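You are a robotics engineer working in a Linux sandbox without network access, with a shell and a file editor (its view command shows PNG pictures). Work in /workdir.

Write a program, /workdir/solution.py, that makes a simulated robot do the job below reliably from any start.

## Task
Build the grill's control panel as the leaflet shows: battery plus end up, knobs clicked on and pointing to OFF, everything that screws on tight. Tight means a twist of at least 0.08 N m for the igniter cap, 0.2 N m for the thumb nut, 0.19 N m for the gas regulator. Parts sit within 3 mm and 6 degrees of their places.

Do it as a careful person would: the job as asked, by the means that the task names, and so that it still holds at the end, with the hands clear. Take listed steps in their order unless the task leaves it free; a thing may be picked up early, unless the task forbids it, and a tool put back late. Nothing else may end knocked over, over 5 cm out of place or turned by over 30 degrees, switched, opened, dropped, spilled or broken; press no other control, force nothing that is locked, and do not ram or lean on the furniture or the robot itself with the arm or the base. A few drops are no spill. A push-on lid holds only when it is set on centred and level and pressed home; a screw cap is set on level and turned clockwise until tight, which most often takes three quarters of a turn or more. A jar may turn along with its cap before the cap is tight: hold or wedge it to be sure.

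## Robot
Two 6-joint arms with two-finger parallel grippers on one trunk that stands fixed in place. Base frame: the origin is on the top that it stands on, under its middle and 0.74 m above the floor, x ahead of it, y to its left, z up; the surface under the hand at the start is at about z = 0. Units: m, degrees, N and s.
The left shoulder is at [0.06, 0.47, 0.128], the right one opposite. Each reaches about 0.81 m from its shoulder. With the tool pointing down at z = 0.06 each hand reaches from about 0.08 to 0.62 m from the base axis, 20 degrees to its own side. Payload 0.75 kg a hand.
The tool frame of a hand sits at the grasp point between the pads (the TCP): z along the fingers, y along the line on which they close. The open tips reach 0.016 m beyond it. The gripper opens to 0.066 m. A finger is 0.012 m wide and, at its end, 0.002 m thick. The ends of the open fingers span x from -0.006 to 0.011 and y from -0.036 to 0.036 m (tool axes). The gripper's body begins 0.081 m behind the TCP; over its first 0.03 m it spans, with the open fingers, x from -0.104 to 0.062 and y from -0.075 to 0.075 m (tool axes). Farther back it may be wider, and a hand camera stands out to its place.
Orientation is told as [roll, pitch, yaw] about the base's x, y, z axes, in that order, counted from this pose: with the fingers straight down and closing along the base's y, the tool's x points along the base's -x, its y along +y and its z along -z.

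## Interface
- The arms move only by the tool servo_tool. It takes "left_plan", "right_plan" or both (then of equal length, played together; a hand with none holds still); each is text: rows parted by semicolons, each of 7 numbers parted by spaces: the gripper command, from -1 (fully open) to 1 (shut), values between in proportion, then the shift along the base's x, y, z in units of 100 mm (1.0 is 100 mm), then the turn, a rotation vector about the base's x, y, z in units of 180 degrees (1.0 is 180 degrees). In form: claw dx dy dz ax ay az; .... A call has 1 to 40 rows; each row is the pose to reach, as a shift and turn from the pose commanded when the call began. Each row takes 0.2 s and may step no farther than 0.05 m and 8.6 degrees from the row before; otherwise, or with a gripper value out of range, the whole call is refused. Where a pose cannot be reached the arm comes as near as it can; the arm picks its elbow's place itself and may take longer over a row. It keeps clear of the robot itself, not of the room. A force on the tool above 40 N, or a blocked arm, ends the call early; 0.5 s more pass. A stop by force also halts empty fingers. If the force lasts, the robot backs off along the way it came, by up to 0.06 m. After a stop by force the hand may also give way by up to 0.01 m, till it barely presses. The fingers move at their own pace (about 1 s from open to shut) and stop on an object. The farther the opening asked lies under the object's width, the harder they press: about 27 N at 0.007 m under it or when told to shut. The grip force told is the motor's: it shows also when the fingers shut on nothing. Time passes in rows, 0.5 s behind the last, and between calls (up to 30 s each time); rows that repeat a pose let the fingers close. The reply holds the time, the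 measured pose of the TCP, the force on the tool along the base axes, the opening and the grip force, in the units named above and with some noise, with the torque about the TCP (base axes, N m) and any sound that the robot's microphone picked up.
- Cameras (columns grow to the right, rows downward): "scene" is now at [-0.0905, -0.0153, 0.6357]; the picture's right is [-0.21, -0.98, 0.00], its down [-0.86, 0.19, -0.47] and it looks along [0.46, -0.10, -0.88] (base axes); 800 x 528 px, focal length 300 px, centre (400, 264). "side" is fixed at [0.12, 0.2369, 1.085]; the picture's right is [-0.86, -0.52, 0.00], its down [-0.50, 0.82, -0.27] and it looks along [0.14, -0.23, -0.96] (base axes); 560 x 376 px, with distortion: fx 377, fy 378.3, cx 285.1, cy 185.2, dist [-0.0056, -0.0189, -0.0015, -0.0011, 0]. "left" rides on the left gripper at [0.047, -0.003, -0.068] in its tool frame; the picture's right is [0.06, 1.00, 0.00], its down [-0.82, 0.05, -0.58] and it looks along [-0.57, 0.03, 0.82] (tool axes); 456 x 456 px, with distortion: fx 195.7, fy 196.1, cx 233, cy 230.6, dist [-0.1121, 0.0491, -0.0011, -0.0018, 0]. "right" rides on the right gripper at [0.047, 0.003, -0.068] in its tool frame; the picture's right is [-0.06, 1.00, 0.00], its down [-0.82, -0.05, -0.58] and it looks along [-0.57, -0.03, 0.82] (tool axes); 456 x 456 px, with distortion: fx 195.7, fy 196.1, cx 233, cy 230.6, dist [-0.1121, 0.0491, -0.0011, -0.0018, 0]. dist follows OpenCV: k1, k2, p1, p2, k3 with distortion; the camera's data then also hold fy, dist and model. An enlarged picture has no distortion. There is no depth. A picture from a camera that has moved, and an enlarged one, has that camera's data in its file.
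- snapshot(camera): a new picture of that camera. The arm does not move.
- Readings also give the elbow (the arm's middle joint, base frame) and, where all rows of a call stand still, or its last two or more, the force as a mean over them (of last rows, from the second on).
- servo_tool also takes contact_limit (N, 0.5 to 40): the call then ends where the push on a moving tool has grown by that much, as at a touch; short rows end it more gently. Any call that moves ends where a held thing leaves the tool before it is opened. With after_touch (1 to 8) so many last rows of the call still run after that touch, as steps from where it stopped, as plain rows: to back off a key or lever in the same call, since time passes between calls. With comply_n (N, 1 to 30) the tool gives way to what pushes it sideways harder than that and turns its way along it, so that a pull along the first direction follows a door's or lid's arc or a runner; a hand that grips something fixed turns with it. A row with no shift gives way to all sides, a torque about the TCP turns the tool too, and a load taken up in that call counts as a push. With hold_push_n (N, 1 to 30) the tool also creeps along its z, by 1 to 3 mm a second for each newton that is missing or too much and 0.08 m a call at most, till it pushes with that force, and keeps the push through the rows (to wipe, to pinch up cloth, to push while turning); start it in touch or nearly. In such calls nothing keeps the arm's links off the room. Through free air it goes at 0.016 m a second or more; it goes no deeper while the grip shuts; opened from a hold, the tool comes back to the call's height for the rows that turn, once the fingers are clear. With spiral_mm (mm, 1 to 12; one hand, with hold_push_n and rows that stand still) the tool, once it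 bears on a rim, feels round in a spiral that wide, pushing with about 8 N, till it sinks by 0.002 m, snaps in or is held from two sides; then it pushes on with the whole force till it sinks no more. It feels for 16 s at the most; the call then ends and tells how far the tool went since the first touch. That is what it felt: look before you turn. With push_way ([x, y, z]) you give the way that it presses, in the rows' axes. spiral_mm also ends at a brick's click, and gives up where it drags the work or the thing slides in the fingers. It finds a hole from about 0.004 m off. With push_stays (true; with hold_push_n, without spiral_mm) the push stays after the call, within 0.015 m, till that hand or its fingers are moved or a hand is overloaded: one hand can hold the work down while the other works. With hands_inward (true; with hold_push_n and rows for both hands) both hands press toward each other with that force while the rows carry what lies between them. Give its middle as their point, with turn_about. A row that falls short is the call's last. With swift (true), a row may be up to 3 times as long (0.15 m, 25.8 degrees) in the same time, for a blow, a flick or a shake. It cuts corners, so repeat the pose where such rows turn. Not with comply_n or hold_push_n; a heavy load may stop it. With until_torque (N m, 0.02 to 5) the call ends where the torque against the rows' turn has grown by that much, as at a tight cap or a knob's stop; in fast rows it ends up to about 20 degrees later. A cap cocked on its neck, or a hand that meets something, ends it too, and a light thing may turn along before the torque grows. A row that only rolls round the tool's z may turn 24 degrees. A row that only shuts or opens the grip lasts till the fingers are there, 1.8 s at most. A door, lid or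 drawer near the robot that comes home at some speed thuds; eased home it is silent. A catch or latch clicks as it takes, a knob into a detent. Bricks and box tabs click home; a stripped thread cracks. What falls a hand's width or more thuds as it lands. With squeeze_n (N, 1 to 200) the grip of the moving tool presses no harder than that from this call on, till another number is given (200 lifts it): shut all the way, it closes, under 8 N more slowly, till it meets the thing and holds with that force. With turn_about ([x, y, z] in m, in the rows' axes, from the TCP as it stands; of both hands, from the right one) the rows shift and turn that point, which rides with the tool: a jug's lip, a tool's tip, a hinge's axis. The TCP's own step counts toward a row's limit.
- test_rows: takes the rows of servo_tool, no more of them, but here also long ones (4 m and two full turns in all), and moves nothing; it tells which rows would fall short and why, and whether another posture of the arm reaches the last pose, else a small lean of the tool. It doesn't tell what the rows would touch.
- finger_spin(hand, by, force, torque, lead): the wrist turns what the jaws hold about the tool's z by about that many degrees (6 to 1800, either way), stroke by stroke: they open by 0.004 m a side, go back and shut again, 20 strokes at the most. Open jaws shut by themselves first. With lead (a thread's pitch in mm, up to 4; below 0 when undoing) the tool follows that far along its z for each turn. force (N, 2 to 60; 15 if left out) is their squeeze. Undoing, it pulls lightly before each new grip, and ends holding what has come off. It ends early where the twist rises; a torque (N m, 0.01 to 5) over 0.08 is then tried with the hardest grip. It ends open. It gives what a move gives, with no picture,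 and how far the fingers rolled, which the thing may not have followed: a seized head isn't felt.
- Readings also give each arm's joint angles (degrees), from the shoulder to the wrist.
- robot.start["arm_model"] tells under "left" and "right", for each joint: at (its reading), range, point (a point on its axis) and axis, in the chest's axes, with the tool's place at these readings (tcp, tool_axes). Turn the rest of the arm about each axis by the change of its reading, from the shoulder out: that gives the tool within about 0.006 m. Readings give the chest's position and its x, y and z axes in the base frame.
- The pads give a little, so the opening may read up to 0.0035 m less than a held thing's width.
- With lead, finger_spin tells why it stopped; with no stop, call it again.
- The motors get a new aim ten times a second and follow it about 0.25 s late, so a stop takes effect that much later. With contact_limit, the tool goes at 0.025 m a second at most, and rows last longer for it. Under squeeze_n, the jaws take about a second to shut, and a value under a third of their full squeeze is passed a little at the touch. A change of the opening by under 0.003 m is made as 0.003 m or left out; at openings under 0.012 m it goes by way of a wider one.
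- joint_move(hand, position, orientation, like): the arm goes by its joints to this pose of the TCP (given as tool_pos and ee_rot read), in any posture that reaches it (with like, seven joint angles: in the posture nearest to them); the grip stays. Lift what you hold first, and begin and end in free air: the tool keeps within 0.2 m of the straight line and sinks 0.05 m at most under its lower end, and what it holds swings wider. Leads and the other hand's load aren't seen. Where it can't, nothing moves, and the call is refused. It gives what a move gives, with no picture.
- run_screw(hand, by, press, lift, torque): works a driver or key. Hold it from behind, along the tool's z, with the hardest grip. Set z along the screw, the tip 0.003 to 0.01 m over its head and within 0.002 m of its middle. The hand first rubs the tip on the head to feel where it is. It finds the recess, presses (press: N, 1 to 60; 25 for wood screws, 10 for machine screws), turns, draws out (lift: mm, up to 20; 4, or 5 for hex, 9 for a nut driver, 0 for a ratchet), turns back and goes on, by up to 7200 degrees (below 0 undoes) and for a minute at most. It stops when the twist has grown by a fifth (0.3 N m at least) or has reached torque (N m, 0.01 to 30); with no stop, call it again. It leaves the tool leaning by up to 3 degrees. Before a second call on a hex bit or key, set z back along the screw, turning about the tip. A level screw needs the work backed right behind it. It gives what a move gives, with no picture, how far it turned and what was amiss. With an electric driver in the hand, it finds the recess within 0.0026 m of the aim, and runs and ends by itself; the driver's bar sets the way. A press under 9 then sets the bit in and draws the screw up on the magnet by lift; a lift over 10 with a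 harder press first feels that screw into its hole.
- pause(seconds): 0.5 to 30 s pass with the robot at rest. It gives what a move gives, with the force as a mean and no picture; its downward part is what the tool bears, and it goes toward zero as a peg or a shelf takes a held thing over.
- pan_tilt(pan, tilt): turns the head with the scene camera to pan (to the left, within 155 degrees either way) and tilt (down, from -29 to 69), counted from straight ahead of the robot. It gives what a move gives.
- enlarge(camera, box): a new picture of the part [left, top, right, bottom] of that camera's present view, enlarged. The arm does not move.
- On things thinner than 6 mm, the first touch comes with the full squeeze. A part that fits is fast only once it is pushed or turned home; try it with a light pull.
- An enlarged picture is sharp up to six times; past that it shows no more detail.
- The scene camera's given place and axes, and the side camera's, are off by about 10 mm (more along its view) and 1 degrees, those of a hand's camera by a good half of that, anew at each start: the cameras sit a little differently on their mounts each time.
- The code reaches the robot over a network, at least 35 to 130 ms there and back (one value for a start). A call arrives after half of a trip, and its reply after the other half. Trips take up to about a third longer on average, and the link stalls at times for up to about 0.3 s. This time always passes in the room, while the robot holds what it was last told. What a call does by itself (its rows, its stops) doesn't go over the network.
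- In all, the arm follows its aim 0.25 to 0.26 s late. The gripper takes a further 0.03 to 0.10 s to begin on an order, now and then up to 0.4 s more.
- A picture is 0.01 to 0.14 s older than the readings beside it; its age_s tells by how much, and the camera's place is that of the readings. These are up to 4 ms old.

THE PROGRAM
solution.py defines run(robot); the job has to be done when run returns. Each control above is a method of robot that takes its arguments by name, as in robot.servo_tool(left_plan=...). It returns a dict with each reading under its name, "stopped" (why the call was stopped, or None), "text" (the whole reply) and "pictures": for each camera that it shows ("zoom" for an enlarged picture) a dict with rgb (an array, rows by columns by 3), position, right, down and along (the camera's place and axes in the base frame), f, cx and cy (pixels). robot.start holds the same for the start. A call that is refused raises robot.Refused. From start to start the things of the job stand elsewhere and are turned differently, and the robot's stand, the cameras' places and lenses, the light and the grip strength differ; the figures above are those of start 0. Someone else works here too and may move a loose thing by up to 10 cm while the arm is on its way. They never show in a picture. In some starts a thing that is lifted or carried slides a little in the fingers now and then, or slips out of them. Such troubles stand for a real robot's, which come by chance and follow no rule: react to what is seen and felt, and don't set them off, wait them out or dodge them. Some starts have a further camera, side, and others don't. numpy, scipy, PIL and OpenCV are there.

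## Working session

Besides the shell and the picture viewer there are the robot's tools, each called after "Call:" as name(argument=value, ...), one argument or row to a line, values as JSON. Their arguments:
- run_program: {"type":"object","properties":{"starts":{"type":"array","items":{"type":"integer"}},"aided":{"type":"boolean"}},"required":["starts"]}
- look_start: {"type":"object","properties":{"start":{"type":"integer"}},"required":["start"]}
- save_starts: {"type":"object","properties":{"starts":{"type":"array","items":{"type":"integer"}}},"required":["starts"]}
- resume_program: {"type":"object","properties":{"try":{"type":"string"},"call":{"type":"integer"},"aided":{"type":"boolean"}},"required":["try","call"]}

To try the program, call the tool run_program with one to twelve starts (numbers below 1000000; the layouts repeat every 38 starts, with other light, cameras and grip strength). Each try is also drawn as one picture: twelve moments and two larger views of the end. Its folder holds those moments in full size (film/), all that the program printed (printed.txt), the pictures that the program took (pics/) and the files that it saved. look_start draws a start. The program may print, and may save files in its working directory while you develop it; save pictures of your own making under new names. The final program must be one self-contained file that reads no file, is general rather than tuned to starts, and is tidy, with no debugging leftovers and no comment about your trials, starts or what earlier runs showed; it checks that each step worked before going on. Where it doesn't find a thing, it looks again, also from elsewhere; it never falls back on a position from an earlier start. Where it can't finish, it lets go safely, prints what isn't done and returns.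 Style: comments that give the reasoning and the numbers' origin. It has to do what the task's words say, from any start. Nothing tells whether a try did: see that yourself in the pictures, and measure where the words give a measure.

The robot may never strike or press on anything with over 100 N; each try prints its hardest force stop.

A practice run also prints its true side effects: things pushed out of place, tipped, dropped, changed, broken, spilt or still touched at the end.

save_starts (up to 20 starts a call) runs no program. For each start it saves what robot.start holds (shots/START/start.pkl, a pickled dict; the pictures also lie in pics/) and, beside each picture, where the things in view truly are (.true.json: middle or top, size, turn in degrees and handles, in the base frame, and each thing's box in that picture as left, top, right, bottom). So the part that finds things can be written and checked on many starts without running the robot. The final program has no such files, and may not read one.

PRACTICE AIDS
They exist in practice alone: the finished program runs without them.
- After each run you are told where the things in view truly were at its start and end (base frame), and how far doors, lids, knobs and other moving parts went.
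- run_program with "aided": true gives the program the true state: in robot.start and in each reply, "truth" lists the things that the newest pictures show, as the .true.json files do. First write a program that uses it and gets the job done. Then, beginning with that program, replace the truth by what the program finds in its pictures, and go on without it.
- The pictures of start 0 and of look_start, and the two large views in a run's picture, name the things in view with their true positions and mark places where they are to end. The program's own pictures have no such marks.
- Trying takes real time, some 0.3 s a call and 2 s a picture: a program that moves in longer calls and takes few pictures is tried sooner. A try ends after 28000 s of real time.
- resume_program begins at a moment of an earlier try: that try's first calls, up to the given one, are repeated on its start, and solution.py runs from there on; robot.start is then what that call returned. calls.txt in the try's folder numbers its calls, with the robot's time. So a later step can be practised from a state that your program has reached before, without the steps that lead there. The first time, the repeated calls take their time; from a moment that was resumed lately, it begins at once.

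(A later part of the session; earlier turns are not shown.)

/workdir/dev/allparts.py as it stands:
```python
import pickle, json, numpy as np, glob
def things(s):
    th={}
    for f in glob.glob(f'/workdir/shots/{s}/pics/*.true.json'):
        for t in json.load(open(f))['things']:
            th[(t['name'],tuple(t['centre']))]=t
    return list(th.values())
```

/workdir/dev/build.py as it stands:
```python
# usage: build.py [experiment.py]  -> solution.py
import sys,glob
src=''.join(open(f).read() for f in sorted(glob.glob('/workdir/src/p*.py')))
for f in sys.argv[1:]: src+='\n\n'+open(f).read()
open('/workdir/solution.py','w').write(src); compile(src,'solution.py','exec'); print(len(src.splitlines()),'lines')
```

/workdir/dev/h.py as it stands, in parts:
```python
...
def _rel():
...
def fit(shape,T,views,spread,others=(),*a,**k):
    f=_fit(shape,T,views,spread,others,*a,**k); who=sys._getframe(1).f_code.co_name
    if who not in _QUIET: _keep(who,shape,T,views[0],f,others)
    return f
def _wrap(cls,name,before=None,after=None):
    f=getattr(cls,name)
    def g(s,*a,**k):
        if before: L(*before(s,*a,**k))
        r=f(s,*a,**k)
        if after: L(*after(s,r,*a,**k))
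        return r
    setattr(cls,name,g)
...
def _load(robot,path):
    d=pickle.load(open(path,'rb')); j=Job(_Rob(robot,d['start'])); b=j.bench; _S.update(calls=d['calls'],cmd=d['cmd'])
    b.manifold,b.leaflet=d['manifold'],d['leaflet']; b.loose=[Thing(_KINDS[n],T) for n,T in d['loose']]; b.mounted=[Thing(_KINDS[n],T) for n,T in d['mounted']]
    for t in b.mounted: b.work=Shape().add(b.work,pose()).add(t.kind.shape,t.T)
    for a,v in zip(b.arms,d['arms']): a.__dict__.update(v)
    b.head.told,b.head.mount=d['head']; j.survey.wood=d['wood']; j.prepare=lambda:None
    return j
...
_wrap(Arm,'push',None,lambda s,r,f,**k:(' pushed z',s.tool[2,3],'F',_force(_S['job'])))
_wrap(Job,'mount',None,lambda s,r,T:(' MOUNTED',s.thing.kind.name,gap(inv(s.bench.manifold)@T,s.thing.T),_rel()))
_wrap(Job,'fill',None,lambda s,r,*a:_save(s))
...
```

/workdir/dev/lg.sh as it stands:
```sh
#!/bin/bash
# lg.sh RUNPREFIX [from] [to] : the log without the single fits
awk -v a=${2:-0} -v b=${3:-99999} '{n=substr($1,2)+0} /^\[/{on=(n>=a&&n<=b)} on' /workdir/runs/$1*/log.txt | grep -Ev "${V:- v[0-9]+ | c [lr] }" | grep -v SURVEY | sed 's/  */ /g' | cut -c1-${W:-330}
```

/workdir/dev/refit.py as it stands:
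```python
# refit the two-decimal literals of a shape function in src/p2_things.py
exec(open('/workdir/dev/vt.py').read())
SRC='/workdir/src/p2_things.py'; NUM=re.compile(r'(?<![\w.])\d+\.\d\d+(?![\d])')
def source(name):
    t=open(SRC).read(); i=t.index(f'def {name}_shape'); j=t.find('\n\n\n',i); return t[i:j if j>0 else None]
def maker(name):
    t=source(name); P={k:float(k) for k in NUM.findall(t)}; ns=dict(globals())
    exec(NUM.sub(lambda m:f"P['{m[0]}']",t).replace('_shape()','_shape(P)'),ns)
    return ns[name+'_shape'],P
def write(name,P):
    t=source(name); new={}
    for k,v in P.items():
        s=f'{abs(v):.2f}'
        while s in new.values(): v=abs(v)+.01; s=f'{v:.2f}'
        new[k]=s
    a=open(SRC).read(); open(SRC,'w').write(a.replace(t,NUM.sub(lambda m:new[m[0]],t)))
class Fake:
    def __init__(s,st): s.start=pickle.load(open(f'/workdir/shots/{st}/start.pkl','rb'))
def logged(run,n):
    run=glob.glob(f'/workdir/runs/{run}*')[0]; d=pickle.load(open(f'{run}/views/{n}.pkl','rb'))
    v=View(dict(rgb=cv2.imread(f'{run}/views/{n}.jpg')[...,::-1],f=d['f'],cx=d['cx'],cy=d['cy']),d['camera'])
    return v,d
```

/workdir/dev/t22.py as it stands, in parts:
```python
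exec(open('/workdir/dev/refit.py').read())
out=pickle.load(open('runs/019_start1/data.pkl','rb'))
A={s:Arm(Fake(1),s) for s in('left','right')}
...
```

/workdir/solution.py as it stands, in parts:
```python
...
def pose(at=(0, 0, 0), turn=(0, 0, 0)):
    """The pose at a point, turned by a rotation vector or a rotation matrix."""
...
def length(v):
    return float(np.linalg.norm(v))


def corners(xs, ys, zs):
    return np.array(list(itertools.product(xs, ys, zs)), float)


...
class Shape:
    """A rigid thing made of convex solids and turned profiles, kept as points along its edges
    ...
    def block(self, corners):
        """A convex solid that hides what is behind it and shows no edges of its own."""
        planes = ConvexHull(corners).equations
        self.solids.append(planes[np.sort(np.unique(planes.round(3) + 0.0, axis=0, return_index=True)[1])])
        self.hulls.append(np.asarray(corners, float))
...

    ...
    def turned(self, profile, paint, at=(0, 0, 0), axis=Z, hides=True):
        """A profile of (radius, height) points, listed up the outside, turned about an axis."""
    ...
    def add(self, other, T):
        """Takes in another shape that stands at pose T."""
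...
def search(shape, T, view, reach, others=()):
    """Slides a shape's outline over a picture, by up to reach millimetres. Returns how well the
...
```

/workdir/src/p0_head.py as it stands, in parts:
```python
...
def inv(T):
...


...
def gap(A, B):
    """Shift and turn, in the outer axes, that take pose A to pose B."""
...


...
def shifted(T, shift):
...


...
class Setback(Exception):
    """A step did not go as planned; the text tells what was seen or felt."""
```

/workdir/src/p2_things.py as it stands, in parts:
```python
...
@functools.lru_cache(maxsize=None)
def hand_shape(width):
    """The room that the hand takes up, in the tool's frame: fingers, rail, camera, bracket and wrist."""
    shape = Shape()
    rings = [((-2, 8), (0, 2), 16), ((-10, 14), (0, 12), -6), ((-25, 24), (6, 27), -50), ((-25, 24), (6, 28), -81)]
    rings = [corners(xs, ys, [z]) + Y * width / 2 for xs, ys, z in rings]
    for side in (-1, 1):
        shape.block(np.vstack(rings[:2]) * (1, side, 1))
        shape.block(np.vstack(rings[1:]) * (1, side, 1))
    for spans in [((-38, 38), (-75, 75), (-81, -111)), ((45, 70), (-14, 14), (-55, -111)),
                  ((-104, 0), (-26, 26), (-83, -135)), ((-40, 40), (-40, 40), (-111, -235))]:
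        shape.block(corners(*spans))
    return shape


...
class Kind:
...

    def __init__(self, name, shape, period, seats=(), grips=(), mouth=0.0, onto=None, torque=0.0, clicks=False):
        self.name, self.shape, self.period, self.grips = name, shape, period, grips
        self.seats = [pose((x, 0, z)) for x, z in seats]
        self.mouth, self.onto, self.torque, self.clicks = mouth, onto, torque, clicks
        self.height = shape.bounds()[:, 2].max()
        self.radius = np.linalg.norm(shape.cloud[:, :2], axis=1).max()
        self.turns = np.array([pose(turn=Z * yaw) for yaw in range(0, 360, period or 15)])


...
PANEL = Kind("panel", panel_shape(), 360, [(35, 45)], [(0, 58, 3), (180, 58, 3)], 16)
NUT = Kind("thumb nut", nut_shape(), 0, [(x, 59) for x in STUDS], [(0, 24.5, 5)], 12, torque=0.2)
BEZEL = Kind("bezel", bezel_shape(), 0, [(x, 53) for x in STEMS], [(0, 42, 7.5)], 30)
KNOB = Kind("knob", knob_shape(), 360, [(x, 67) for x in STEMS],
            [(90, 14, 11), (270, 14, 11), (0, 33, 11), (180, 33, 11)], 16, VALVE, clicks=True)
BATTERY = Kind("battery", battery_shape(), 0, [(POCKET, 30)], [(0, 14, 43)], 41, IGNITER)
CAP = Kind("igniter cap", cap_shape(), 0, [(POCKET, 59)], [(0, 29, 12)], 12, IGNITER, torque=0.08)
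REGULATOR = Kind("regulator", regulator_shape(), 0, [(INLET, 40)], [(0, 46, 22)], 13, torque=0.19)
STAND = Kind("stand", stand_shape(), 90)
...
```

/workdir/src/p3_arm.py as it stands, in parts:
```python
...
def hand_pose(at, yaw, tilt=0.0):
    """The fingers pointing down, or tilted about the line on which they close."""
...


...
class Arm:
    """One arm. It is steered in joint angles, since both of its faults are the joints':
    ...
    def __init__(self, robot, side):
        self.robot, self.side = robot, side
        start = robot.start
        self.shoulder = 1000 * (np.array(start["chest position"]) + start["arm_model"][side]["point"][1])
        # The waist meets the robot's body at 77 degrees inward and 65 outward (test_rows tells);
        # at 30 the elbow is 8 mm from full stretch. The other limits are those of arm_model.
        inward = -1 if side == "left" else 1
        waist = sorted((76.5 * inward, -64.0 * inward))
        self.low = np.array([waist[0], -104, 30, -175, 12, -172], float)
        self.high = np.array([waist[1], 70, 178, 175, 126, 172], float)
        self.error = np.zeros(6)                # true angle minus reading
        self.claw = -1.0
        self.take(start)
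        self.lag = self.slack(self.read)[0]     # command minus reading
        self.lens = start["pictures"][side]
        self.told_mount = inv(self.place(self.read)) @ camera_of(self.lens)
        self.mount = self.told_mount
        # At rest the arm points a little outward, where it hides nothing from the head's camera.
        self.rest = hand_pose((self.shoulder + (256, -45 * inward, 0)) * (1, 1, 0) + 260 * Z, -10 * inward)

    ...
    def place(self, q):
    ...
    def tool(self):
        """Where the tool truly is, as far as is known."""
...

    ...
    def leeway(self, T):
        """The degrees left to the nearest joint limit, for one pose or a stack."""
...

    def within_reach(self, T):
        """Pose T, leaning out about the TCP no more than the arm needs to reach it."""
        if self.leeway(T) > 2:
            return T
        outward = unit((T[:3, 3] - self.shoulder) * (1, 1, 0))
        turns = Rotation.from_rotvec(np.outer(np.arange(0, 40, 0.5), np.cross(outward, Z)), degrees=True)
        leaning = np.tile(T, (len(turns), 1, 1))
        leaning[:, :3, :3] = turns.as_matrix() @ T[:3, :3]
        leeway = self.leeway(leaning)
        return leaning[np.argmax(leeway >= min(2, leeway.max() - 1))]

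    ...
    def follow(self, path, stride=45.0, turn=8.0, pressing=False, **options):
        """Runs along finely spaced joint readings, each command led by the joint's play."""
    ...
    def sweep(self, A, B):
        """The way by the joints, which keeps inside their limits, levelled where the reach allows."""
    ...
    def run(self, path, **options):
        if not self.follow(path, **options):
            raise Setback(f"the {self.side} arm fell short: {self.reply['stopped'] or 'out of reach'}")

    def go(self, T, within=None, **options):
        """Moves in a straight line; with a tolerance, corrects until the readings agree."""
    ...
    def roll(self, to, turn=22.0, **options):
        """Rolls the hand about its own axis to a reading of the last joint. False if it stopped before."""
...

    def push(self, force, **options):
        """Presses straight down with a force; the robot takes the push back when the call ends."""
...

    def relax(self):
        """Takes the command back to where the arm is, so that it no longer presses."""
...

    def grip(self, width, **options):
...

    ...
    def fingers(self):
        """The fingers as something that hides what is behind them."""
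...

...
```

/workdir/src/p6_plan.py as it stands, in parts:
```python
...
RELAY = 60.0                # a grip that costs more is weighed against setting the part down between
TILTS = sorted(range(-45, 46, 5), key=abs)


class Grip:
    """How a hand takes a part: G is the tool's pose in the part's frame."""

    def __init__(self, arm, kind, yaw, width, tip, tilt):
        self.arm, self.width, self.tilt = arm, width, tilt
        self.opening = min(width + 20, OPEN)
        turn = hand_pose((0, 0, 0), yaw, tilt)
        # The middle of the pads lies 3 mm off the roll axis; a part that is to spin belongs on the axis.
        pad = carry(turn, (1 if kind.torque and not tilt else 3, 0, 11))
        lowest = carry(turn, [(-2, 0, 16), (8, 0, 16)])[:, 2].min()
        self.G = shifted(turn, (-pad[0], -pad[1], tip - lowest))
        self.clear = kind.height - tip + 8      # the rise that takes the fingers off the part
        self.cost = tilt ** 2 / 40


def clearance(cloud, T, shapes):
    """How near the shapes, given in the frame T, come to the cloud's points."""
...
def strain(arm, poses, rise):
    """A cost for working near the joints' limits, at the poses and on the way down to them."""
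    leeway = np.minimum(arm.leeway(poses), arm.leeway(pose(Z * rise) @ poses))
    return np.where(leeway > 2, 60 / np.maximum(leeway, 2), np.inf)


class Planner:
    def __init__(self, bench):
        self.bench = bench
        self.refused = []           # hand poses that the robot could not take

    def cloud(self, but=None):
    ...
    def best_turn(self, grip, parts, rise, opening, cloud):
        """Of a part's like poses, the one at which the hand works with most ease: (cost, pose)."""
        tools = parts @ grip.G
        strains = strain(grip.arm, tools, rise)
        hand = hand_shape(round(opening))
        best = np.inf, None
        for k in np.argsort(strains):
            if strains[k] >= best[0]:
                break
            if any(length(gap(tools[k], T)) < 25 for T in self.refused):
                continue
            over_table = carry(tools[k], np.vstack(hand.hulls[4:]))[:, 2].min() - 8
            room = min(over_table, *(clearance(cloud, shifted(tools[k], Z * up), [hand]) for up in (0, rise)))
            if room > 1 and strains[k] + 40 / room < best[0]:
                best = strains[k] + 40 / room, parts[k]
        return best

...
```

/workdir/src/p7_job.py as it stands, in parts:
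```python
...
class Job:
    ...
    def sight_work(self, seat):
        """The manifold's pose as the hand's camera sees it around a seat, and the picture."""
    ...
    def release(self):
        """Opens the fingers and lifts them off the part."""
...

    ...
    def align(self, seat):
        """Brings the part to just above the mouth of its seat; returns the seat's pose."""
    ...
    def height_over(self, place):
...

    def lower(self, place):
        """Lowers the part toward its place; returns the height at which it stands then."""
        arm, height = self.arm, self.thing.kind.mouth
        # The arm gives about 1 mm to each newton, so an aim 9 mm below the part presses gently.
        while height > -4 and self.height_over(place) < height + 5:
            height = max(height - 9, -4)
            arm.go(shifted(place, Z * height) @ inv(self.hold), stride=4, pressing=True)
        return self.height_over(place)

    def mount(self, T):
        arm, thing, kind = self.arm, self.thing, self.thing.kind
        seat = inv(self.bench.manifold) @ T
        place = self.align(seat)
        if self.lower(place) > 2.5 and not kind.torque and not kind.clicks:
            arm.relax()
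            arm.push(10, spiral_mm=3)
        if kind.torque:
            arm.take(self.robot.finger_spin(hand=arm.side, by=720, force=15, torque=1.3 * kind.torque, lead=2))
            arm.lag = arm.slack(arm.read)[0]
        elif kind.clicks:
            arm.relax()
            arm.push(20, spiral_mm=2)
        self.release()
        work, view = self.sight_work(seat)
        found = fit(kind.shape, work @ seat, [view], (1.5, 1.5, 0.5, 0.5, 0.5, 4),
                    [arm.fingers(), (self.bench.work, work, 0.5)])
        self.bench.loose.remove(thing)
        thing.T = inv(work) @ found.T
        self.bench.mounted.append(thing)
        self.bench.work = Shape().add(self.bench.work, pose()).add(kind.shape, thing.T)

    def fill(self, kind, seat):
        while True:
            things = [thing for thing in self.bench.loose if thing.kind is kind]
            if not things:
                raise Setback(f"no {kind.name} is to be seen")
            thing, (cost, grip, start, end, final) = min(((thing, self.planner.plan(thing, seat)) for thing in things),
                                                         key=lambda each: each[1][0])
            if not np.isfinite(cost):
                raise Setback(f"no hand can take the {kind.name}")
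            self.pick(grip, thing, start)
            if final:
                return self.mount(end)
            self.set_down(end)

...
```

View /workdir/start0/pics/000_scene.png

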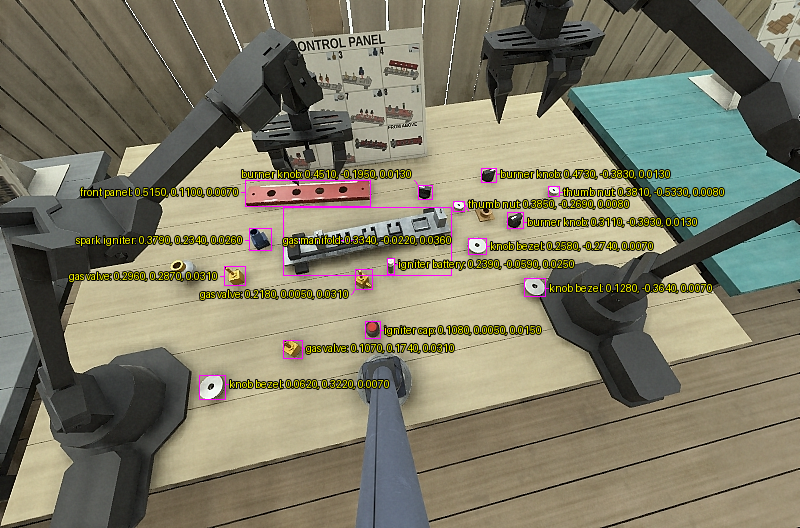

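```bash
cd /workdir && cat > dev/e_base.py <<'EOF'
import pickle,re
def run(robot):
    out=[]; shown=0
    for side,azs in (('right',(20,60)),('left',(-40,))):
        a=Arm(robot,side); a.run(a.sweep(a.tool,a.rest))
        for az in azs:
            u=np.array([np.cos(np.radians(az)),np.sin(np.radians(az)),0])
            for z in ((22,) if side=='right' else (50,)):
                for yaw in range(0,360,20):
                    for tilt in (0,10,20,30,40,-10,-20,-30,-40):
                        def P(r,zz=z): return hand_pose(a.shoulder*(1,1,0)+u*r+Z*zz,az+yaw,tilt)
                        if a.leeway(P(240))<1: continue
                        lead=a.place(a.sweep(a.tool,P(240,150))); lead=lead[np.linspace(0,len(lead)-1,7).astype(int)]
                        rs=[r for r in np.arange(240,90,-5) if a.leeway(P(r))>0]
                        rows=list(lead)+[P(r) for r in rs]; before=a.place(a.read+a.lag)
                        plan=";".join(" ".join(f"{v:.5f}" for v in (-1,*(gap(before,T)/np.repeat((100,180),3)))) for T in rows)
                        try: r=robot.test_rows(**{side+'_plan':plan}); txt=r['text']
                        except robot.Refused as e: txt='REF '+str(e)
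                        out.append((side,az,z,yaw,tilt,rs,txt))
                        if shown<2 and 'body' in txt: print(txt[:600]); shown+=1
    pickle.dump(out,open('data.pkl','wb')); print(len(out))
EOF
python3 dev/build.py dev/e_base.py
```

```text
1525 lines
```

Call:
run_program(
  starts=[0],
  aided=true,
)

```text
start 0: the program ran to its end; ended at 52 s after 430 calls; force stops 0; side effects: none; picture: runs/026_start0/film.png
truly, at the start (base frame, m): gas manifold middle [0.334, -0.022, 0.036], turned -88.0 degrees; gas valve middle [0.107, 0.174, 0.031], turned -41.0 degrees; knob bezel middle [0.062, 0.322, 0.007], turned -112.0 degrees; gas valve middle [0.218, 0.005, 0.031], turned 135.0 degrees; knob bezel middle [0.258, -0.274, 0.007], turned 110.0 degrees; gas valve middle [0.296, 0.287, 0.031], turned -85.0 degrees; knob bezel middle [0.128, -0.364, 0.007], turned 174.0 degrees; spark igniter middle [0.379, 0.234, 0.026], turned 108.0 degrees; igniter battery middle [0.239, -0.059, 0.025], turned 58.0 degrees; front panel middle [0.515, 0.11, 0.007], turned 82.0 degrees; burner knob middle [0.451, -0.195, 0.013], turned -26.0 degrees; burner knob middle [0.473, -0.383, 0.013], turned -172.0 degrees; burner knob middle [0.311, -0.393, 0.013], turned 17.0 degrees; thumb nut middle [0.385, -0.269, 0.008], turned 143.0 degrees; thumb nut middle [0.381, -0.533, 0.008], turned 136.0 degrees; igniter cap middle [0.108, 0.005, 0.015], turned -161.0 degrees
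truly, at the end (base frame, m): gas manifold middle [0.334, -0.022, 0.036], turned -88.0 degrees; gas valve middle [0.107, 0.174, 0.031], turned -41.0 degrees; knob bezel middle [0.062, 0.322, 0.007], turned -112.0 degrees; gas valve middle [0.218, 0.005, 0.031], turned 135.0 degrees; knob bezel middle [0.258, -0.274, 0.007], turned 110.0 degrees; gas valve middle [0.296, 0.287, 0.031], turned -85.0 degrees; knob bezel middle [0.128, -0.363, 0.007], turned 174.0 degrees; spark igniter middle [0.379, 0.234, 0.026], turned 108.0 degrees; igniter battery middle [0.239, -0.059, 0.025], turned 58.0 degrees; front panel middle [0.515, 0.11, 0.007], turned 82.0 degrees; burner knob middle [0.451, -0.195, 0.013], turned -26.0 degrees; burner knob middle [0.473, -0.383, 0.013], turned -172.0 degrees; burner knob middle [0.311, -0.393, 0.013], turned 17.0 degrees; thumb nut middle [0.385, -0.269, 0.008], turned 143.0 degrees; thumb nut middle [0.381, -0.533, 0.008], turned 136.0 degrees; igniter cap middle [0.108, 0.005, 0.015], turned -161.0 degrees
right hand would fall short: row 29, 30, 31, 32, 33, 34, 35, 36, 37 (row 29: the arm would meet the robot's body; short by 0.004 m and 0.0 degrees; no clear posture reaches the last pose from here)
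right hand would fall short: row 31, 32, 33, 34, 35, 36, 37 (row 31: the arm would meet the robot's body; short by 0.005 m and 0.0 degrees; no clear posture reaches the last pose from here)
428
```

```bash
cd /workdir && cat > dev/t21.py <<'EOF'
import pickle,re,sys
sys.path.insert(0,'/workdir')
exec(open('/workdir/solution.py').read().split('import pickle,re')[0])
D=pickle.load(open('runs/026_start0/data.pkl','rb'))
tab={}
for side,az,z,yaw,tilt,rs,txt in D:
    m=re.search(r'\(row (\d+): ([^;]*); short by ([\d.]+)',txt)
    if m:
        k=int(m.group(1))-8
        v=(f"{rs[k]+1000*float(m.group(3)):.0f}" if k>=0 else 'lead')+('' if 'body' in m.group(2) else '*')
    else: v=f"<{rs[-1]}" if 'REF' not in txt else 'ref'
    tab.setdefault((side,az,z),{})[yaw,tilt]=v
for k,t in tab.items():
    print(k); T=(-40,-30,-20,-10,0,10,20,30,40); print('    ',*[f'{x:>6}' for x in T])
    for yaw in range(0,360,20): print(f'{yaw:4}',*[f"{t.get((yaw,x),''):>6}" for x in T])
EOF
OMP_NUM_THREADS=1 python3 dev/t21.py
```

```text
('right', 20, 22)
        -40    -30    -20    -10      0     10     20     30     40
   0                  204    181    139    130    123    121    120
  20    209    203    196    176    156    146    137    135    133
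  40    220    205    189    182    175    167    157    150    149
  60    208    204    188    186    182    178    173    167    160
  80    185    184    180    177    177    177    177    175    174
 100    167    170    175    179    181    181    194    197    195
 120    150    156    163    172    180    186    200    210    219
 140    134    139    146    153    164    174    207    209    224
 160  lead*  lead*  lead*  lead*  lead*  lead*  lead*  lead*  lead*
 180                                                               
 200   <205   <150    134    145    155    181    239    270    297
 220    146    149    156    165    174    182    210    219    226
 240    160    166    172    178    182    186    188    206    208
 260    173    175    177    178    178    178    181    185    186
 280    195    196    182    181    181    179    176    172    167
 300    216    209    191    186    180    173    165    156    153
 320    217    197    183    174    165    154    147    140    138
 340    212    207    199    180    148    139    129    124    123
('right', 60, 22)
        -40    -30    -20    -10      0     10     20     30     40
   0                  200    178    139    130    123    121    120
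  20    214    208    199    176    143    134    125    121    119
  40    212    190    183    168    157    150    143   <145   <185
  60    214    204    187    182    174    167   <170              
  80    195    195    185    179    178    175   <220              
 100    172    172    172    173    173    174                     
 120  lead*  lead*  lead*  lead*  lead*  lead*                     
 140  lead*  lead*  lead*  lead*  lead*  lead*  lead*              
 160  lead*  lead*  lead*  lead*  lead*  lead*  lead*  lead*       
 180                                                               
 200   <205   <150    123    133    154    182    248    273    297
 220   <185   <145    141    149    156    166    212    216    219
 240                 <170    166    174    181    187    205    218
 260                 <220    175    178    179    180    195    195
 280                         173    173    173    173    173    172
 300                         181    178    175    170    165    159
 320                 <205    180    173    166    157    149    147
 340          <210    181    166    156    146    137    134    133
('left', -40, 50)
        -40    -30    -20    -10      0     10     20     30     40
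   0           175    150    136    129    125    128    129    131
  20    207    179    168    153    144    138    141    143    145
  40   <215    195    186    173    164    157    152    154    155
  60   <215    193    190    182    176    172    168    163    160
  80   <195    178    178    178    176    176    174    172    171
 100    170    172    174    176    178    180    180    180    179
 120    156    161    165    171    176    182    188    195    197
 140    148    146    147    154    162    171    181    201    214
 160   <175    133    131    135    142    157    188    245    270
 180                                                               
 200  lead*  lead*  lead*  lead*  lead*  lead*  lead*  lead*  lead*
 220  lead*  lead*  lead*  lead*  lead*  lead*  lead*  lead*  lead*
 240    159    163    167    172    177    183    188    193   <215
 260    171    172    173    175    176    177    178    177   <195
 280    179    180    180    179    178    176    174    172    169
 300    197    195    190    181    175    169    165    160    158
 320    199    193    184    169    159    152    149    151    152
 340    216    175    164    149    141    135    137    139    141
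```

```bash
cd /workdir && cat dev/t19.py; cat > dev/t22.py <<'EOF'
import pickle,re,sys,json,glob
exec(open('/workdir/solution.py').read().split('import pickle,re')[0])
seen={}
for d in glob.glob('shots/*'):
    n=int(d.split('/')[1]); S=pickle.load(open(d+'/start.pkl','rb')); things={}
    for f in glob.glob(d+'/pics/*scene*.true.json'):
        J=json.load(open(f)); J=J if isinstance(J,list) else J.get('things',J)
        sh=[1000*(np.array(S['chest position'])+S['arm_model'][s]['point'][1]) for s in('left','right')]
        for t in J:
            r=min(length(np.array(t['centre'][:2])*1000-s[:2]) for s in sh)
            if r<170: seen.setdefault(n%38,set()).add((t['name'],round(r)))
for k in sorted(seen): print(k,sorted(seen[k],key=lambda x:x[1]))
EOF
OMP_NUM_THREADS=1 python3 dev/t22.py
```

```text
exec(open('/workdir/dev/refit.py').read())
from allparts import things
NAME={'gas valve':VALVE,'knob bezel':BEZEL,'burner knob':KNOB,'thumb nut':NUT,'spark igniter':IGNITER,'igniter battery':BATTERY,'front panel':PANEL,'igniter cap':CAP,'gas regulator':REGULATOR}
def world(s):
    b=Bench(Fake(s)); th={(t['name'],round(t['centre'][0],2),round(t['centre'][1],2)):t for t in things(s)+things(s+38)}.values()
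    for t in th:
        T=pose((t['centre'][0]*1000,t['centre'][1]*1000,0),Z*t['yaw'])
        if t['name']=='gas manifold': b.manifold=T
        elif t['name'] in NAME and all(length((T-o.T)[:3,3])>15 for o in b.loose): b.loose.append(Thing(NAME[t['name']],T@pose((0,-6.3,0)) if t['name']=='gas valve' else T))
    b.leaflet=b.manifold@pose((0,max(225,max(carry(inv(b.manifold)@o.T,o.kind.shape.cloud)[:,1].max() for o in b.loose if abs(carry(inv(b.manifold),o.T[:3,3])[0])<230)+15),0))
    b.loose.append(Thing(STAND,b.manifold@pose((235,10,0))))
    return b
def sim(b):
    P=Planner(b); out=[]
    for kind in LEAFLET_ORDER:
        for seat in kind.seats:
            o=''
            for it in range(4):
                c=[t for t in b.loose if t.kind is kind]
                if not c: o='(none)'; break
                th,(cost,g,A,B,fin)=min(((t,P.plan(t,seat)) for t in c),key=lambda e:e[1][0])
                if not np.isfinite(cost): o+='FAIL'+str(c[0].T[:2,3].round()); b.loose.remove(th); break
                o+=f"{g.arm.side[0]}{g.tilt}:{cost:.0f}"+('' if fin else '>')
                try:
                    P.route(g.arm,g.arm.rest,shifted(A@g.G,Z*g.clear)); P.route(g.arm,A@g.G,shifted(B@g.G,Z*(kind.mouth+10 if fin else 10)),Shape().add(kind.shape,inv(g.G)),th)
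                except Setback as e: o+='NOWAY'
                if fin: b.loose.remove(th); b.work=Shape().add(b.work,pose()).add(kind.shape,seat); break
                th.T=B
            out.append(kind.name[:3]+' '+o)
    return out
if __name__=='__main__':
  for s in map(int,sys.argv[1:]):
    t0=time.time(); o=sim(world(s)); print(s,round(time.time()-t0),'|'.join(o),flush=True)
0 [('knob bezel', 126), ('knob bezel', 148)]
2 [('gas valve', 135)]
3 [('gas valve', 150)]
5 [('burner knob', 163), ('spark igniter', 170)]
6 [('gas valve', 150)]
9 [('knob bezel', 168)]
10 [('gas valve', 152)]
11 [('gas valve', 150)]
12 [('gas valve', 169)]
15 [('gas valve', 136), ('gas valve', 137)]
16 [('spark igniter', 155), ('burner knob', 169), ('burner knob', 170)]
19 [('knob bezel', 170)]
```

```bash
cd /workdir && python3 - <<'EOF'
import re
def sub(path,a,b,n=1):
    s=open(path).read(); assert s.count(a)>=1,(path,a); open(path,'w').write(s.replace(a,b,n))
sub('src/p2_things.py','''def hand_shape(width):
    """The room that the hand takes up, in the tool's frame: fingers, rail, camera, bracket and wrist."""
    shape = Shape()
''','''def jaws_shape(width):
    """The room that the fingers and their rail take up, in the tool's frame."""
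    shape = Shape()
''')
sub('src/p2_things.py','''    for spans in [((-38, 38), (-75, 75), (-81, -111)), ((45, 70), (-14, 14), (-55, -111)),
                  ((-104, 0), (-26, 26), (-83, -135)), ((-40, 40), (-40, 40), (-111, -235))]:
        shape.block(corners(*spans))
    return shape
''','''    shape.block(corners((-38, 38), (-75, 75), (-81, -111)))
    return shape


@functools.lru_cache(maxsize=None)
def hand_shape(width):
    """The room that the whole hand takes up: jaws, camera, bracket and wrist."""
    shape = Shape().add(jaws_shape(width), pose())
    for spans in [((45, 70), (-14, 14), (-55, -111)), ((-104, 0), (-26, 26), (-83, -135)),
                  ((-40, 40), (-40, 40), (-111, -235))]:
        shape.block(corners(*spans))
    return shape
''')
sub('src/p6_plan.py','''TILTS = sorted(range(-45, 46, 5), key=abs)
''','''TILTS = sorted(range(-45, 46, 5), key=abs)
# The robot keeps the jaws out of a cylinder round the arm's own base (test_rows tells its size).
KEEP_OUT = Shape(5).turned([(103, -128), (103, 80)], "black").cloud
''')
sub('src/p6_plan.py','''            if any(length(gap(tools[k], T)) < 25 for T in self.refused):
                continue
''','''            if any(length(np.delete(gap(tools[k], T), 2)) < 12 for T in grip.arm.refused):
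                continue
            if clearance(KEEP_OUT + grip.arm.shoulder, tools[k], [jaws_shape(round(opening))]) < 1:
                continue
''')
sub('src/p6_plan.py','''        self.refused = []           # hand poses that the robot could not take
''','')
sub('src/p3_arm.py','''        self.claw = -1.0
''','''        self.claw = -1.0
        self.refused = []                       # poses that the robot would not take
''')
sub('src/p3_arm.py','''        if not self.follow(path, **options):
            raise''','''        if not self.follow(path, **options):
            if not self.reply["stopped"]:
                self.refused.append(self.place(path[-1] + self.error))
            raise''')
EOF
python3 dev/build.py && cat > dev/t21b.py <<'EOF'
import pickle,re,sys
exec(open('/workdir/solution.py').read())
D=pickle.load(open('runs/026_start0/data.pkl','rb'))
tab={}
for side,az,z,yaw,tilt,rs,txt in D:
    m=re.search(r'\(row (\d+): ([^;]*); short by ([\d.]+)',txt)
    if not m or 'body' not in m.group(2) or int(m.group(1))<8: continue
    obs=rs[int(m.group(1))-8]+1000*float(m.group(3))
    for r in range(300,90,-1):
        if clearance(KEEP_OUT+128*Z,hand_pose((r,0,z),yaw,tilt),[jaws_shape(66)])<1: break
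    tab.setdefault((side,az,z),{})[yaw,tilt]=f'{r+1}/{r+1-obs:+.0f}'
for k,t in tab.items():
    print(k); T=(-40,-30,-20,-10,0,10,20,30,40); print('    ',*[f'{x:>8}' for x in T])
    for yaw in range(0,360,20): print(f'{yaw:4}',*[f"{t.get((yaw,x),''):>8}" for x in T])
EOF
OMP_NUM_THREADS=1 python3 dev/t21b.py
```

```text
1516 lines
('right', 20, 22)
          -40      -30      -20      -10        0       10       20       30       40
   0                    178/-26  161/-20   142/+3   127/-3  112/-11  108/-13  109/-11
  20   216/+7   202/-1   190/-6   171/-5   152/-4  135/-11  124/-13   126/-9   125/-8
  40   225/+5  217/+12  209/+20  194/+12   175/+0   159/-8  143/-14  136/-14  135/-14
  60   207/-1   204/+0  201/+13  197/+11   185/+3   178/+0   167/-6  151/-16  144/-16
  80   182/-3   182/-2   182/+2   182/+5   182/+5   181/+4   178/+1   171/-4   166/-8
 100   166/-1   171/+1   178/+3   181/+2   182/+1   182/+1  182/-12  182/-15  182/-13
 120   144/-6   151/-5   167/+4   178/+6   185/+5  197/+11   201/+1   204/-6  207/-12
 140   133/-1   132/-7   143/-3   159/+6  175/+11  194/+20   209/+2   217/+8   225/+1
 160                                                                                 
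 180                                                                                 
 200                    119/-15  135/-10   152/-3  171/-10  190/-49  202/-68  216/-81
 220  133/-13  132/-17  143/-13   159/-6   175/+1  194/+12   209/-1   217/-2   225/-1
 240  144/-16  151/-15   167/-5   178/+0   185/+3  197/+11  201/+13   204/-2   207/-1
 260   166/-7   171/-4   178/+1   181/+3   182/+4   182/+4   182/+1   182/-3   182/-4
 280  182/-13  182/-14   182/+0   182/+1   182/+1   181/+2   178/+2   171/-1   166/-1
 300   207/-9   204/-5  201/+10  197/+11   185/+5   178/+5   167/+2   151/-5   144/-9
 320   225/+8  217/+20  209/+26  194/+20  175/+10   159/+5   143/-4   136/-4   135/-3
 340   216/+4   202/-5   190/-9   171/-9   152/+4   135/-4   124/-5   126/+2   125/+2
('right', 60, 22)
          -40      -30      -20      -10        0       10       20       30       40
   0                    178/-22  161/-17   142/+3   127/-3  112/-11  108/-13  109/-11
  20   216/+2   202/-6   190/-9   171/-5   152/+9   135/+1   124/-1   126/+5   125/+6
  40  225/+13  217/+27  209/+26  194/+26  175/+18   159/+9   143/+0                  
  60   207/-7   204/+0  201/+14  197/+15  185/+11  178/+11                           
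  80  182/-13  182/-13   182/-3   182/+3   182/+4   181/+6                           
 100   166/-6   171/-1   178/+6   181/+8   182/+9   182/+8                           
 120                                                                                 
 140                                                                                 
 160                                                                                 
 180                                                                                 
 200                     119/-4   135/+2   152/-2  171/-11  190/-58  202/-71  216/-81
 220                     143/+2  159/+10  175/+19  194/+28   209/-3   217/+1   225/+6
 240                             178/+12  185/+11  197/+16  201/+14   204/-1  207/-11
 260                              181/+6   182/+4   182/+3   182/+2  182/-13  182/-13
 280                              182/+9   182/+9   181/+8   178/+5   171/-2   166/-6
 300                             197/+16   185/+7   178/+3   167/-3  151/-14  144/-15
 320                             194/+14   175/+2   159/-7  143/-14  136/-13  135/-12
 340                     190/+9   171/+5   152/-4  135/-11  124/-13   126/-8   125/-8
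('left', -40, 50)
          -40      -30      -20      -10        0       10       20       30       40
   0           191/+16  175/+25  161/+25  142/+13   127/+2  111/-17  108/-21  108/-23
  20   214/+7  203/+24  187/+19  172/+19   152/+8   135/-3  124/-17  126/-17  126/-19
  40           218/+23  205/+19  194/+21  175/+11   159/+2  142/-10  137/-17  136/-19
  60           204/+11  201/+11  197/+15   185/+9   178/+6   166/-2  151/-12  145/-15
  80            182/+4   182/+4   182/+4   182/+6   181/+5   178/+4   171/-1   166/-5
 100   166/-4   171/-1   178/+4   181/+5   182/+4   182/+2   182/+2   182/+2   182/+3
 120  143/-13  151/-10   166/+1   178/+7   185/+9  197/+15  201/+13   204/+9   206/+9
 140  133/-15  132/-14   142/-5   159/+5  175/+13  194/+23  205/+24  218/+17   223/+9
 160           120/-13  119/-12   135/+0  152/+10  172/+15   187/-1  203/-42  214/-56
 180                                                                                 
 200                                                                                 
 220                                                                                 
 240  143/-16  151/-12   166/-1   178/+6   185/+8  197/+14  201/+13  204/+11         
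 260   166/-5   171/-1   178/+5   181/+6   182/+6   182/+5   182/+4   182/+5         
 280   182/+3   182/+2   182/+2   182/+3   182/+4   181/+5   178/+4   171/-1   166/-3
 300   206/+9   204/+9  201/+11  197/+16  185/+10   178/+9   166/+1   151/-9  145/-13
 320  223/+24  218/+25  205/+21  194/+25  175/+16   159/+7   142/-7  137/-14  136/-16
 340   214/-2  203/+28  187/+23  172/+23  152/+11   135/+0  124/-13  126/-13  126/-15
```

```bash
cd /workdir && cat > dev/t21c.py <<'EOF'
import pickle,re,sys
exec(open('/workdir/solution.py').read())
D=pickle.load(open('runs/026_start0/data.pkl','rb'))
rows=[]
for side,az,z,yaw,tilt,rs,txt in D:
    m=re.search(r'\(row (\d+): ([^;]*); short by ([\d.]+)',txt)
    if not m or 'body' not in m.group(2) or int(m.group(1))<8: continue
    if 150<yaw<210 and tilt>0: continue
    rows.append((az,z,yaw,tilt,rs[int(m.group(1))-8]+1000*float(m.group(3))))
R=np.array([hand_pose((0,0,0),y,t)[:3,:3] for _,_,y,t,_ in rows]); obs=np.array([r[-1] for r in rows])
def pred(p):
    a,c,a2,b,c2,x=p
    out=[]
    for P,th in [((0,s*a,0),c) for s in(-1,0,1)]+[((x,s*a2,-b),c2) for s in (-1,0,1)]:
        w=R@np.array(P); out.append(np.sqrt(th**2-w[:,1]**2)-w[:,0])
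    return np.max(out,0)
from scipy.optimize import minimize
f=lambda p:(lambda d:np.where(d<0,-15*d,d).mean())(pred(p)-obs)
p=minimize(f,[45,130,40,90,148,0],method='Nelder-Mead').x; print(p.round(1),np.percentile(pred(p)-obs,[0,2,10,50,90,100]).round())
for p in ([45,132,40,90,148,0],[48,131,35,90,148,10],[50,131,30,85,150,10]):
    d=pred(p)-obs; print(p,np.percentile(d,[0,2,10,50,90,100]).round(),[(rows[i][:4],round(d[i])) for i in np.argsort(d)[:6]])
EOF
OMP_NUM_THREADS=1 python3 dev/t21c.py
```

```text
[ 43.4 133.3  31.   96.8 162.7   0. ] [-8. -2.  1. 12. 23. 46.]
[45, 132, 40, 90, 148, 0] [-25. -11.  -5.   6.  14.  29.] [((20, 22, 0, -20), -25), ((60, 22, 0, -20), -21), ((20, 22, 0, -10), -17), ((60, 22, 220, 20), -15), ((60, 22, 0, -10), -14), ((20, 22, 220, 20), -13)]
[48, 131, 35, 90, 148, 10] [-26. -17.  -8.   5.  17.  38.] [((60, 22, 220, 20), -26), ((20, 22, 220, 20), -24), ((20, 22, 220, 30), -21), ((20, 22, 140, 20), -21), ((20, 22, 120, 40), -18), ((60, 22, 220, 30), -18)]
[50, 131, 30, 85, 150, 10] [-28. -21.  -8.   5.  16.  39.] [((60, 22, 220, 20), -28), ((20, 22, 220, 20), -26), ((20, 22, 220, 30), -24), ((20, 22, 140, 20), -23), ((20, 22, 120, 40), -22), ((20, 22, 220, 40), -21)]
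```

```bash
cd /workdir && cat > dev/ed.py <<'EOF'
def sub(path,a,b,n=1):
    path='/workdir/src/'+path if '/' not in path else path
    s=open(path).read(); assert s.count(a)>=1,(path,a); open(path,'w').write(s.replace(a,b,n))
def between(path,a,b,new):
    path='/workdir/src/'+path if '/' not in path else path
    s=open(path).read(); i=s.index(a); j=s.index(b,i) if b else len(s); open(path,'w').write(s[:i]+new+s[j:])
EOF
python3 - <<'EOF'
import sys; sys.path.insert(0,'dev')
from ed import *
sub('p2_things.py','''def jaws_shape(width):
    """The room that the fingers and their rail take up, in the tool's frame."""
''','''def hand_shape(width):
    """The room that the hand takes up, in the tool's frame: fingers, rail, camera, bracket and wrist."""
''')
between('p2_things.py','    shape.block(corners((-38, 38), (-75, 75), (-81, -111)))','        shape.block(corners(*spans))','''    for spans in [((-38, 38), (-75, 75), (-81, -111)), ((45, 70), (-14, 14), (-55, -111)),
                  ((-104, 0), (-26, 26), (-83, -135)), ((-40, 40), (-40, 40), (-111, -235))]:
''')
between('p6_plan.py','# The robot keeps the jaws','\n\nclass Grip','')
sub('p6_plan.py','''            if clearance(KEEP_OUT + grip.arm.shoulder, tools[k], [jaws_shape(round(opening))]) < 1:
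                continue
''','')
sub('p6_plan.py','''    return np.where(leeway > 2, 60 / np.maximum(leeway, 2), np.inf)''','''    return np.where((leeway > 2) & arm.clears_base(poses), 60 / np.maximum(leeway, 2), np.inf)''')
sub('p3_arm.py','''    def within_reach(self, T):''','''    def clears_base(self, T):
        """The robot keeps the fingers 132 mm and their rail 155 mm from the waist's axis (test_rows tells)."""
        points = np.array([(0, y * half, z, 1) for half, z in ((44, 0), (35, -95)) for y in (-1, 0, 1)]).T
        distances = np.linalg.norm((T @ points)[..., :2, :] - self.shoulder[:2, None], axis=-2)
        return (distances > np.repeat((132, 155), 3)).all(-1)

    def within_reach(self, T):''')

between('p7_job.py','    def lower(self, place):','    def fill(self','''    def lower(self, place):
        """Lowers the part toward its place; returns how far it stands then above where it should rest."""
        arm, kind = self.arm, self.thing.kind
        height, rest = kind.mouth, kind.thread + kind.snap
        # The arm gives about 1 mm to each newton, so an aim 9 mm below the part presses gently.
        while height > rest - 4 and self.height_over(place) < height + 5:
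            height = max(height - 9, rest - 4)
            arm.go(shifted(place, Z * height) @ inv(self.hold), stride=4, pressing=True)
        return self.height_over(place) - rest

    def regrip(self, place, roll):
        """Lets go of a part on its thread, rolls the hand and takes hold again with the roll axis on the thread's."""
        arm = self.arm
        arm.relax()
        arm.grip(self.grip.width + 9)
        arm.roll(roll)
        arm.go(pose(place[:3, 3] + Z * (self.grip.G[2, 3] + 1), arm.tool[:3, :3]), within=1)
        arm.grip(0)

    def tighten(self, place, roll):
        """Turns on in small steps, from a fresh grip; returns the highest twist that was felt."""
        arm, twists = self.arm, [0.0]
        self.regrip(place, roll)
        while len(twists) < 7 and max(twists) < self.thing.kind.torque + 0.15:
            arm.roll(arm.read[5] + arm.lag[5] + 4, turn=2)
            twists.append(arm.reply[arm.side + "_torque"][2])
        return twists

    def screw(self, place):
        arm, kind = self.arm, self.thing.kind
        for _ in range(12):
            if not arm.roll(168, turn=kind.pace, until_torque=0.08):
                twists = [self.tighten(place, roll) for roll in (0, 20, -25)]
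                if max(map(max, twists)) > kind.torque + 0.08:
                    return
            self.regrip(place, -168)
        raise Setback(f"the {kind.name} does not come tight")

    def mount(self, T):
        arm, thing, kind = self.arm, self.thing, self.thing.kind
        seat = inv(self.bench.manifold) @ T
        place = self.align(seat)
        if self.lower(place) > 2.5:
            arm.relax()
            arm.push(10, spiral_mm=3)
        if kind.torque:
            self.screw(place)
        elif kind.snap:
            arm.relax()
            arm.push(20)
        self.release()
        work, view = self.sight_work(seat)
        found = fit(kind.shape, work @ seat, [view], (1.5, 1.5, 0.5, 0.5, 0.5, 4),
                    [arm.fingers(), (self.bench.work, work, 0.5)])
        self.bench.loose.remove(thing)
        thing.T = inv(work) @ found.T
        self.bench.mounted.append(thing)
        self.bench.work = Shape().add(self.bench.work, pose()).add(kind.shape, thing.T)

''')
sub('p2_things.py','onto=None, torque=0.0, clicks=False):','onto=None, torque=0.0, thread=0.0, snap=0.0, pace=8):')
sub('p2_things.py','''        self.mouth, self.onto, self.torque, self.clicks = mouth, onto, torque, clicks''','''        self.mouth, self.onto, self.torque, self.thread, self.snap, self.pace = mouth, onto, torque, thread, snap, pace''')
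sub('p2_things.py','12, torque=0.2)','12, torque=0.2, thread=6, pace=22)')
sub('p2_things.py','VALVE, clicks=True)','VALVE, snap=2)')
sub('p2_things.py','IGNITER, torque=0.08)','IGNITER, torque=0.08, thread=3)')
sub('p2_things.py','13, torque=0.19)','13, torque=0.19, thread=3)')
sub('dev/h.py',"_wrap(Job,'mount',","""_wrap(Arm,'roll',None,lambda s,r,to,**k:('  roll',r,s.read[5],'z',s.tool[2,3],'w',s.width,'tq',s.reply[s.side+'_torque'][2],_rel()) if k.get('until_torque') else ('   c roll',))
_wrap(Job,'tighten',None,lambda s,r,p,roll:('  tighten',r,'w',s.arm.width,'walk',gap(p,s.arm.tool)[:2],_rel()))
_wrap(Job,'mount',""")
sub('dev/h.py',"j.survey.wood=d['wood']; j.prepare","j.prepare")
EOF
python3 dev/build.py dev/h.py; dev/lg.sh 017 195 245 | tail -12
```

```text
1638 lines
[208] MOUNTED igniter [-1.1 0.4 1.1 -0.4 0.5 -1.5] TRUE [132.1 0.4 46. ] foot 20 yaw -180 tilt 0
[208] STATE 4 t None
[208] PICK panel left tilt 5 w 58 [510.8 109.9] q [-40.6 58.8 34. 4.7 89.7 57.5]
[225] picked w 57.7 F 26.7 hold-nominal [ 0. 0. -1.4 -0.3 -0.4 -0. ]
[225] ALIGN [35. 0. 44.] q [ -61.9 51. 40.9 -2.2 83.2 -153. ]
[234] aligned [-0.5 -0. 18.2 -0.1 0.1 0. ] hold-nominal [ 0.3 -0.1 -1.3 -0.3 -0.3 -0.1] TRUE [34. -1.2 69. ] foot 61 yaw 0 tilt 0
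[235] lowered 14.14 [ 0. -0.4 14.1 -0.8 -0.3 -0. ] F [-4.2 6. -6.2]
[237] ! servo_tool {'hold_push_n': 10, 'push_way': [0, 0, -1], 'spiral_mm': 3} stopped in row 5 (left hand): it sank and bears again, or is held from two sides; the commanded pose is now the measured one {'the left tool went since the first touch': [0.0, 0.0004, -0.0033]}
[237] pushed z 68.79 F [-5.9 11.8 -4.6]
[241] MOUNTED panel [-0.7 0.3 0.2 0.1 0.3 0.4] TRUE [34. -0.2 52. ] foot 45 yaw 0 tilt 0
[241] STATE 5 t None
[241] PICK thumb nut right tilt 10 w 24.5 [ 374.1 -532.7] q [-11.6 13. 115.9 0.6 60.9 3.1]
```

Call:
resume_program(
  try="017_start0",
  call=241,
  aided=true,
)

```text
start 0: the program ran to its end; ended at 771 s after 268 calls; force stops 0; side effects: cp bezel3 is still touched; picture: runs/027_start0/film.png
truly, at the start (base frame, m): gas manifold middle [0.334, -0.022, 0.036], turned -88.0 degrees; gas valve middle [0.107, 0.174, 0.031], turned -41.0 degrees; knob bezel middle [0.062, 0.322, 0.007], turned -112.0 degrees; gas valve middle [0.218, 0.005, 0.031], turned 135.0 degrees; knob bezel middle [0.258, -0.274, 0.007], turned 110.0 degrees; gas valve middle [0.296, 0.287, 0.031], turned -85.0 degrees; knob bezel middle [0.128, -0.364, 0.007], turned 174.0 degrees; spark igniter middle [0.379, 0.234, 0.026], turned 108.0 degrees; igniter battery middle [0.239, -0.059, 0.025], turned 58.0 degrees; front panel middle [0.515, 0.11, 0.007], turned 82.0 degrees; burner knob middle [0.451, -0.195, 0.013], turned -26.0 degrees; burner knob middle [0.473, -0.383, 0.013], turned -172.0 degrees; burner knob middle [0.311, -0.393, 0.013], turned 17.0 degrees; thumb nut middle [0.385, -0.269, 0.008], turned 143.0 degrees; thumb nut middle [0.381, -0.533, 0.008],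 turned 136.0 degrees; igniter cap middle [0.108, 0.005, 0.015], turned -161.0 degrees
truly, at the end (base frame, m): gas manifold middle [0.334, -0.022, 0.036], turned -89.0 degrees; gas valve middle [0.341, -0.089, 0.051], turned -89.0 degrees; knob bezel middle [0.062, 0.322, 0.007], turned -112.0 degrees; gas valve middle [0.34, -0.027, 0.051], turned -89.0 degrees; knob bezel middle [0.333, 0.037, 0.06], turned -41.0 degrees; gas valve middle [0.339, 0.035, 0.051], turned -89.0 degrees; knob bezel middle [0.367, -0.035, 0.106], turned 87.0 degrees; spark igniter middle [0.336, -0.154, 0.046], turned 91.0 degrees; igniter battery middle [0.239, -0.059, 0.025], turned 58.0 degrees; front panel middle [0.334, -0.056, 0.052], turned -88.0 degrees; burner knob middle [0.451, -0.195, 0.013], turned -26.0 degrees; burner knob middle [0.473, -0.383, 0.013], turned -172.0 degrees; burner knob middle [0.311, -0.393, 0.013], turned 17.0 degrees; thumb nut middle [0.337, -0.202, 0.066], turned -61.0 degrees; thumb nut middle [0.331, 0.088, 0.066], turned -169.0 degrees; igniter cap middle [0.108, 0.005, 0.015], turned -161.0 degrees
! 509 the bezel does not show in the fingers
<run_path>.Setback: the bezel does not show in the fingers
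mounted 8 cpu 12 wall 322
```

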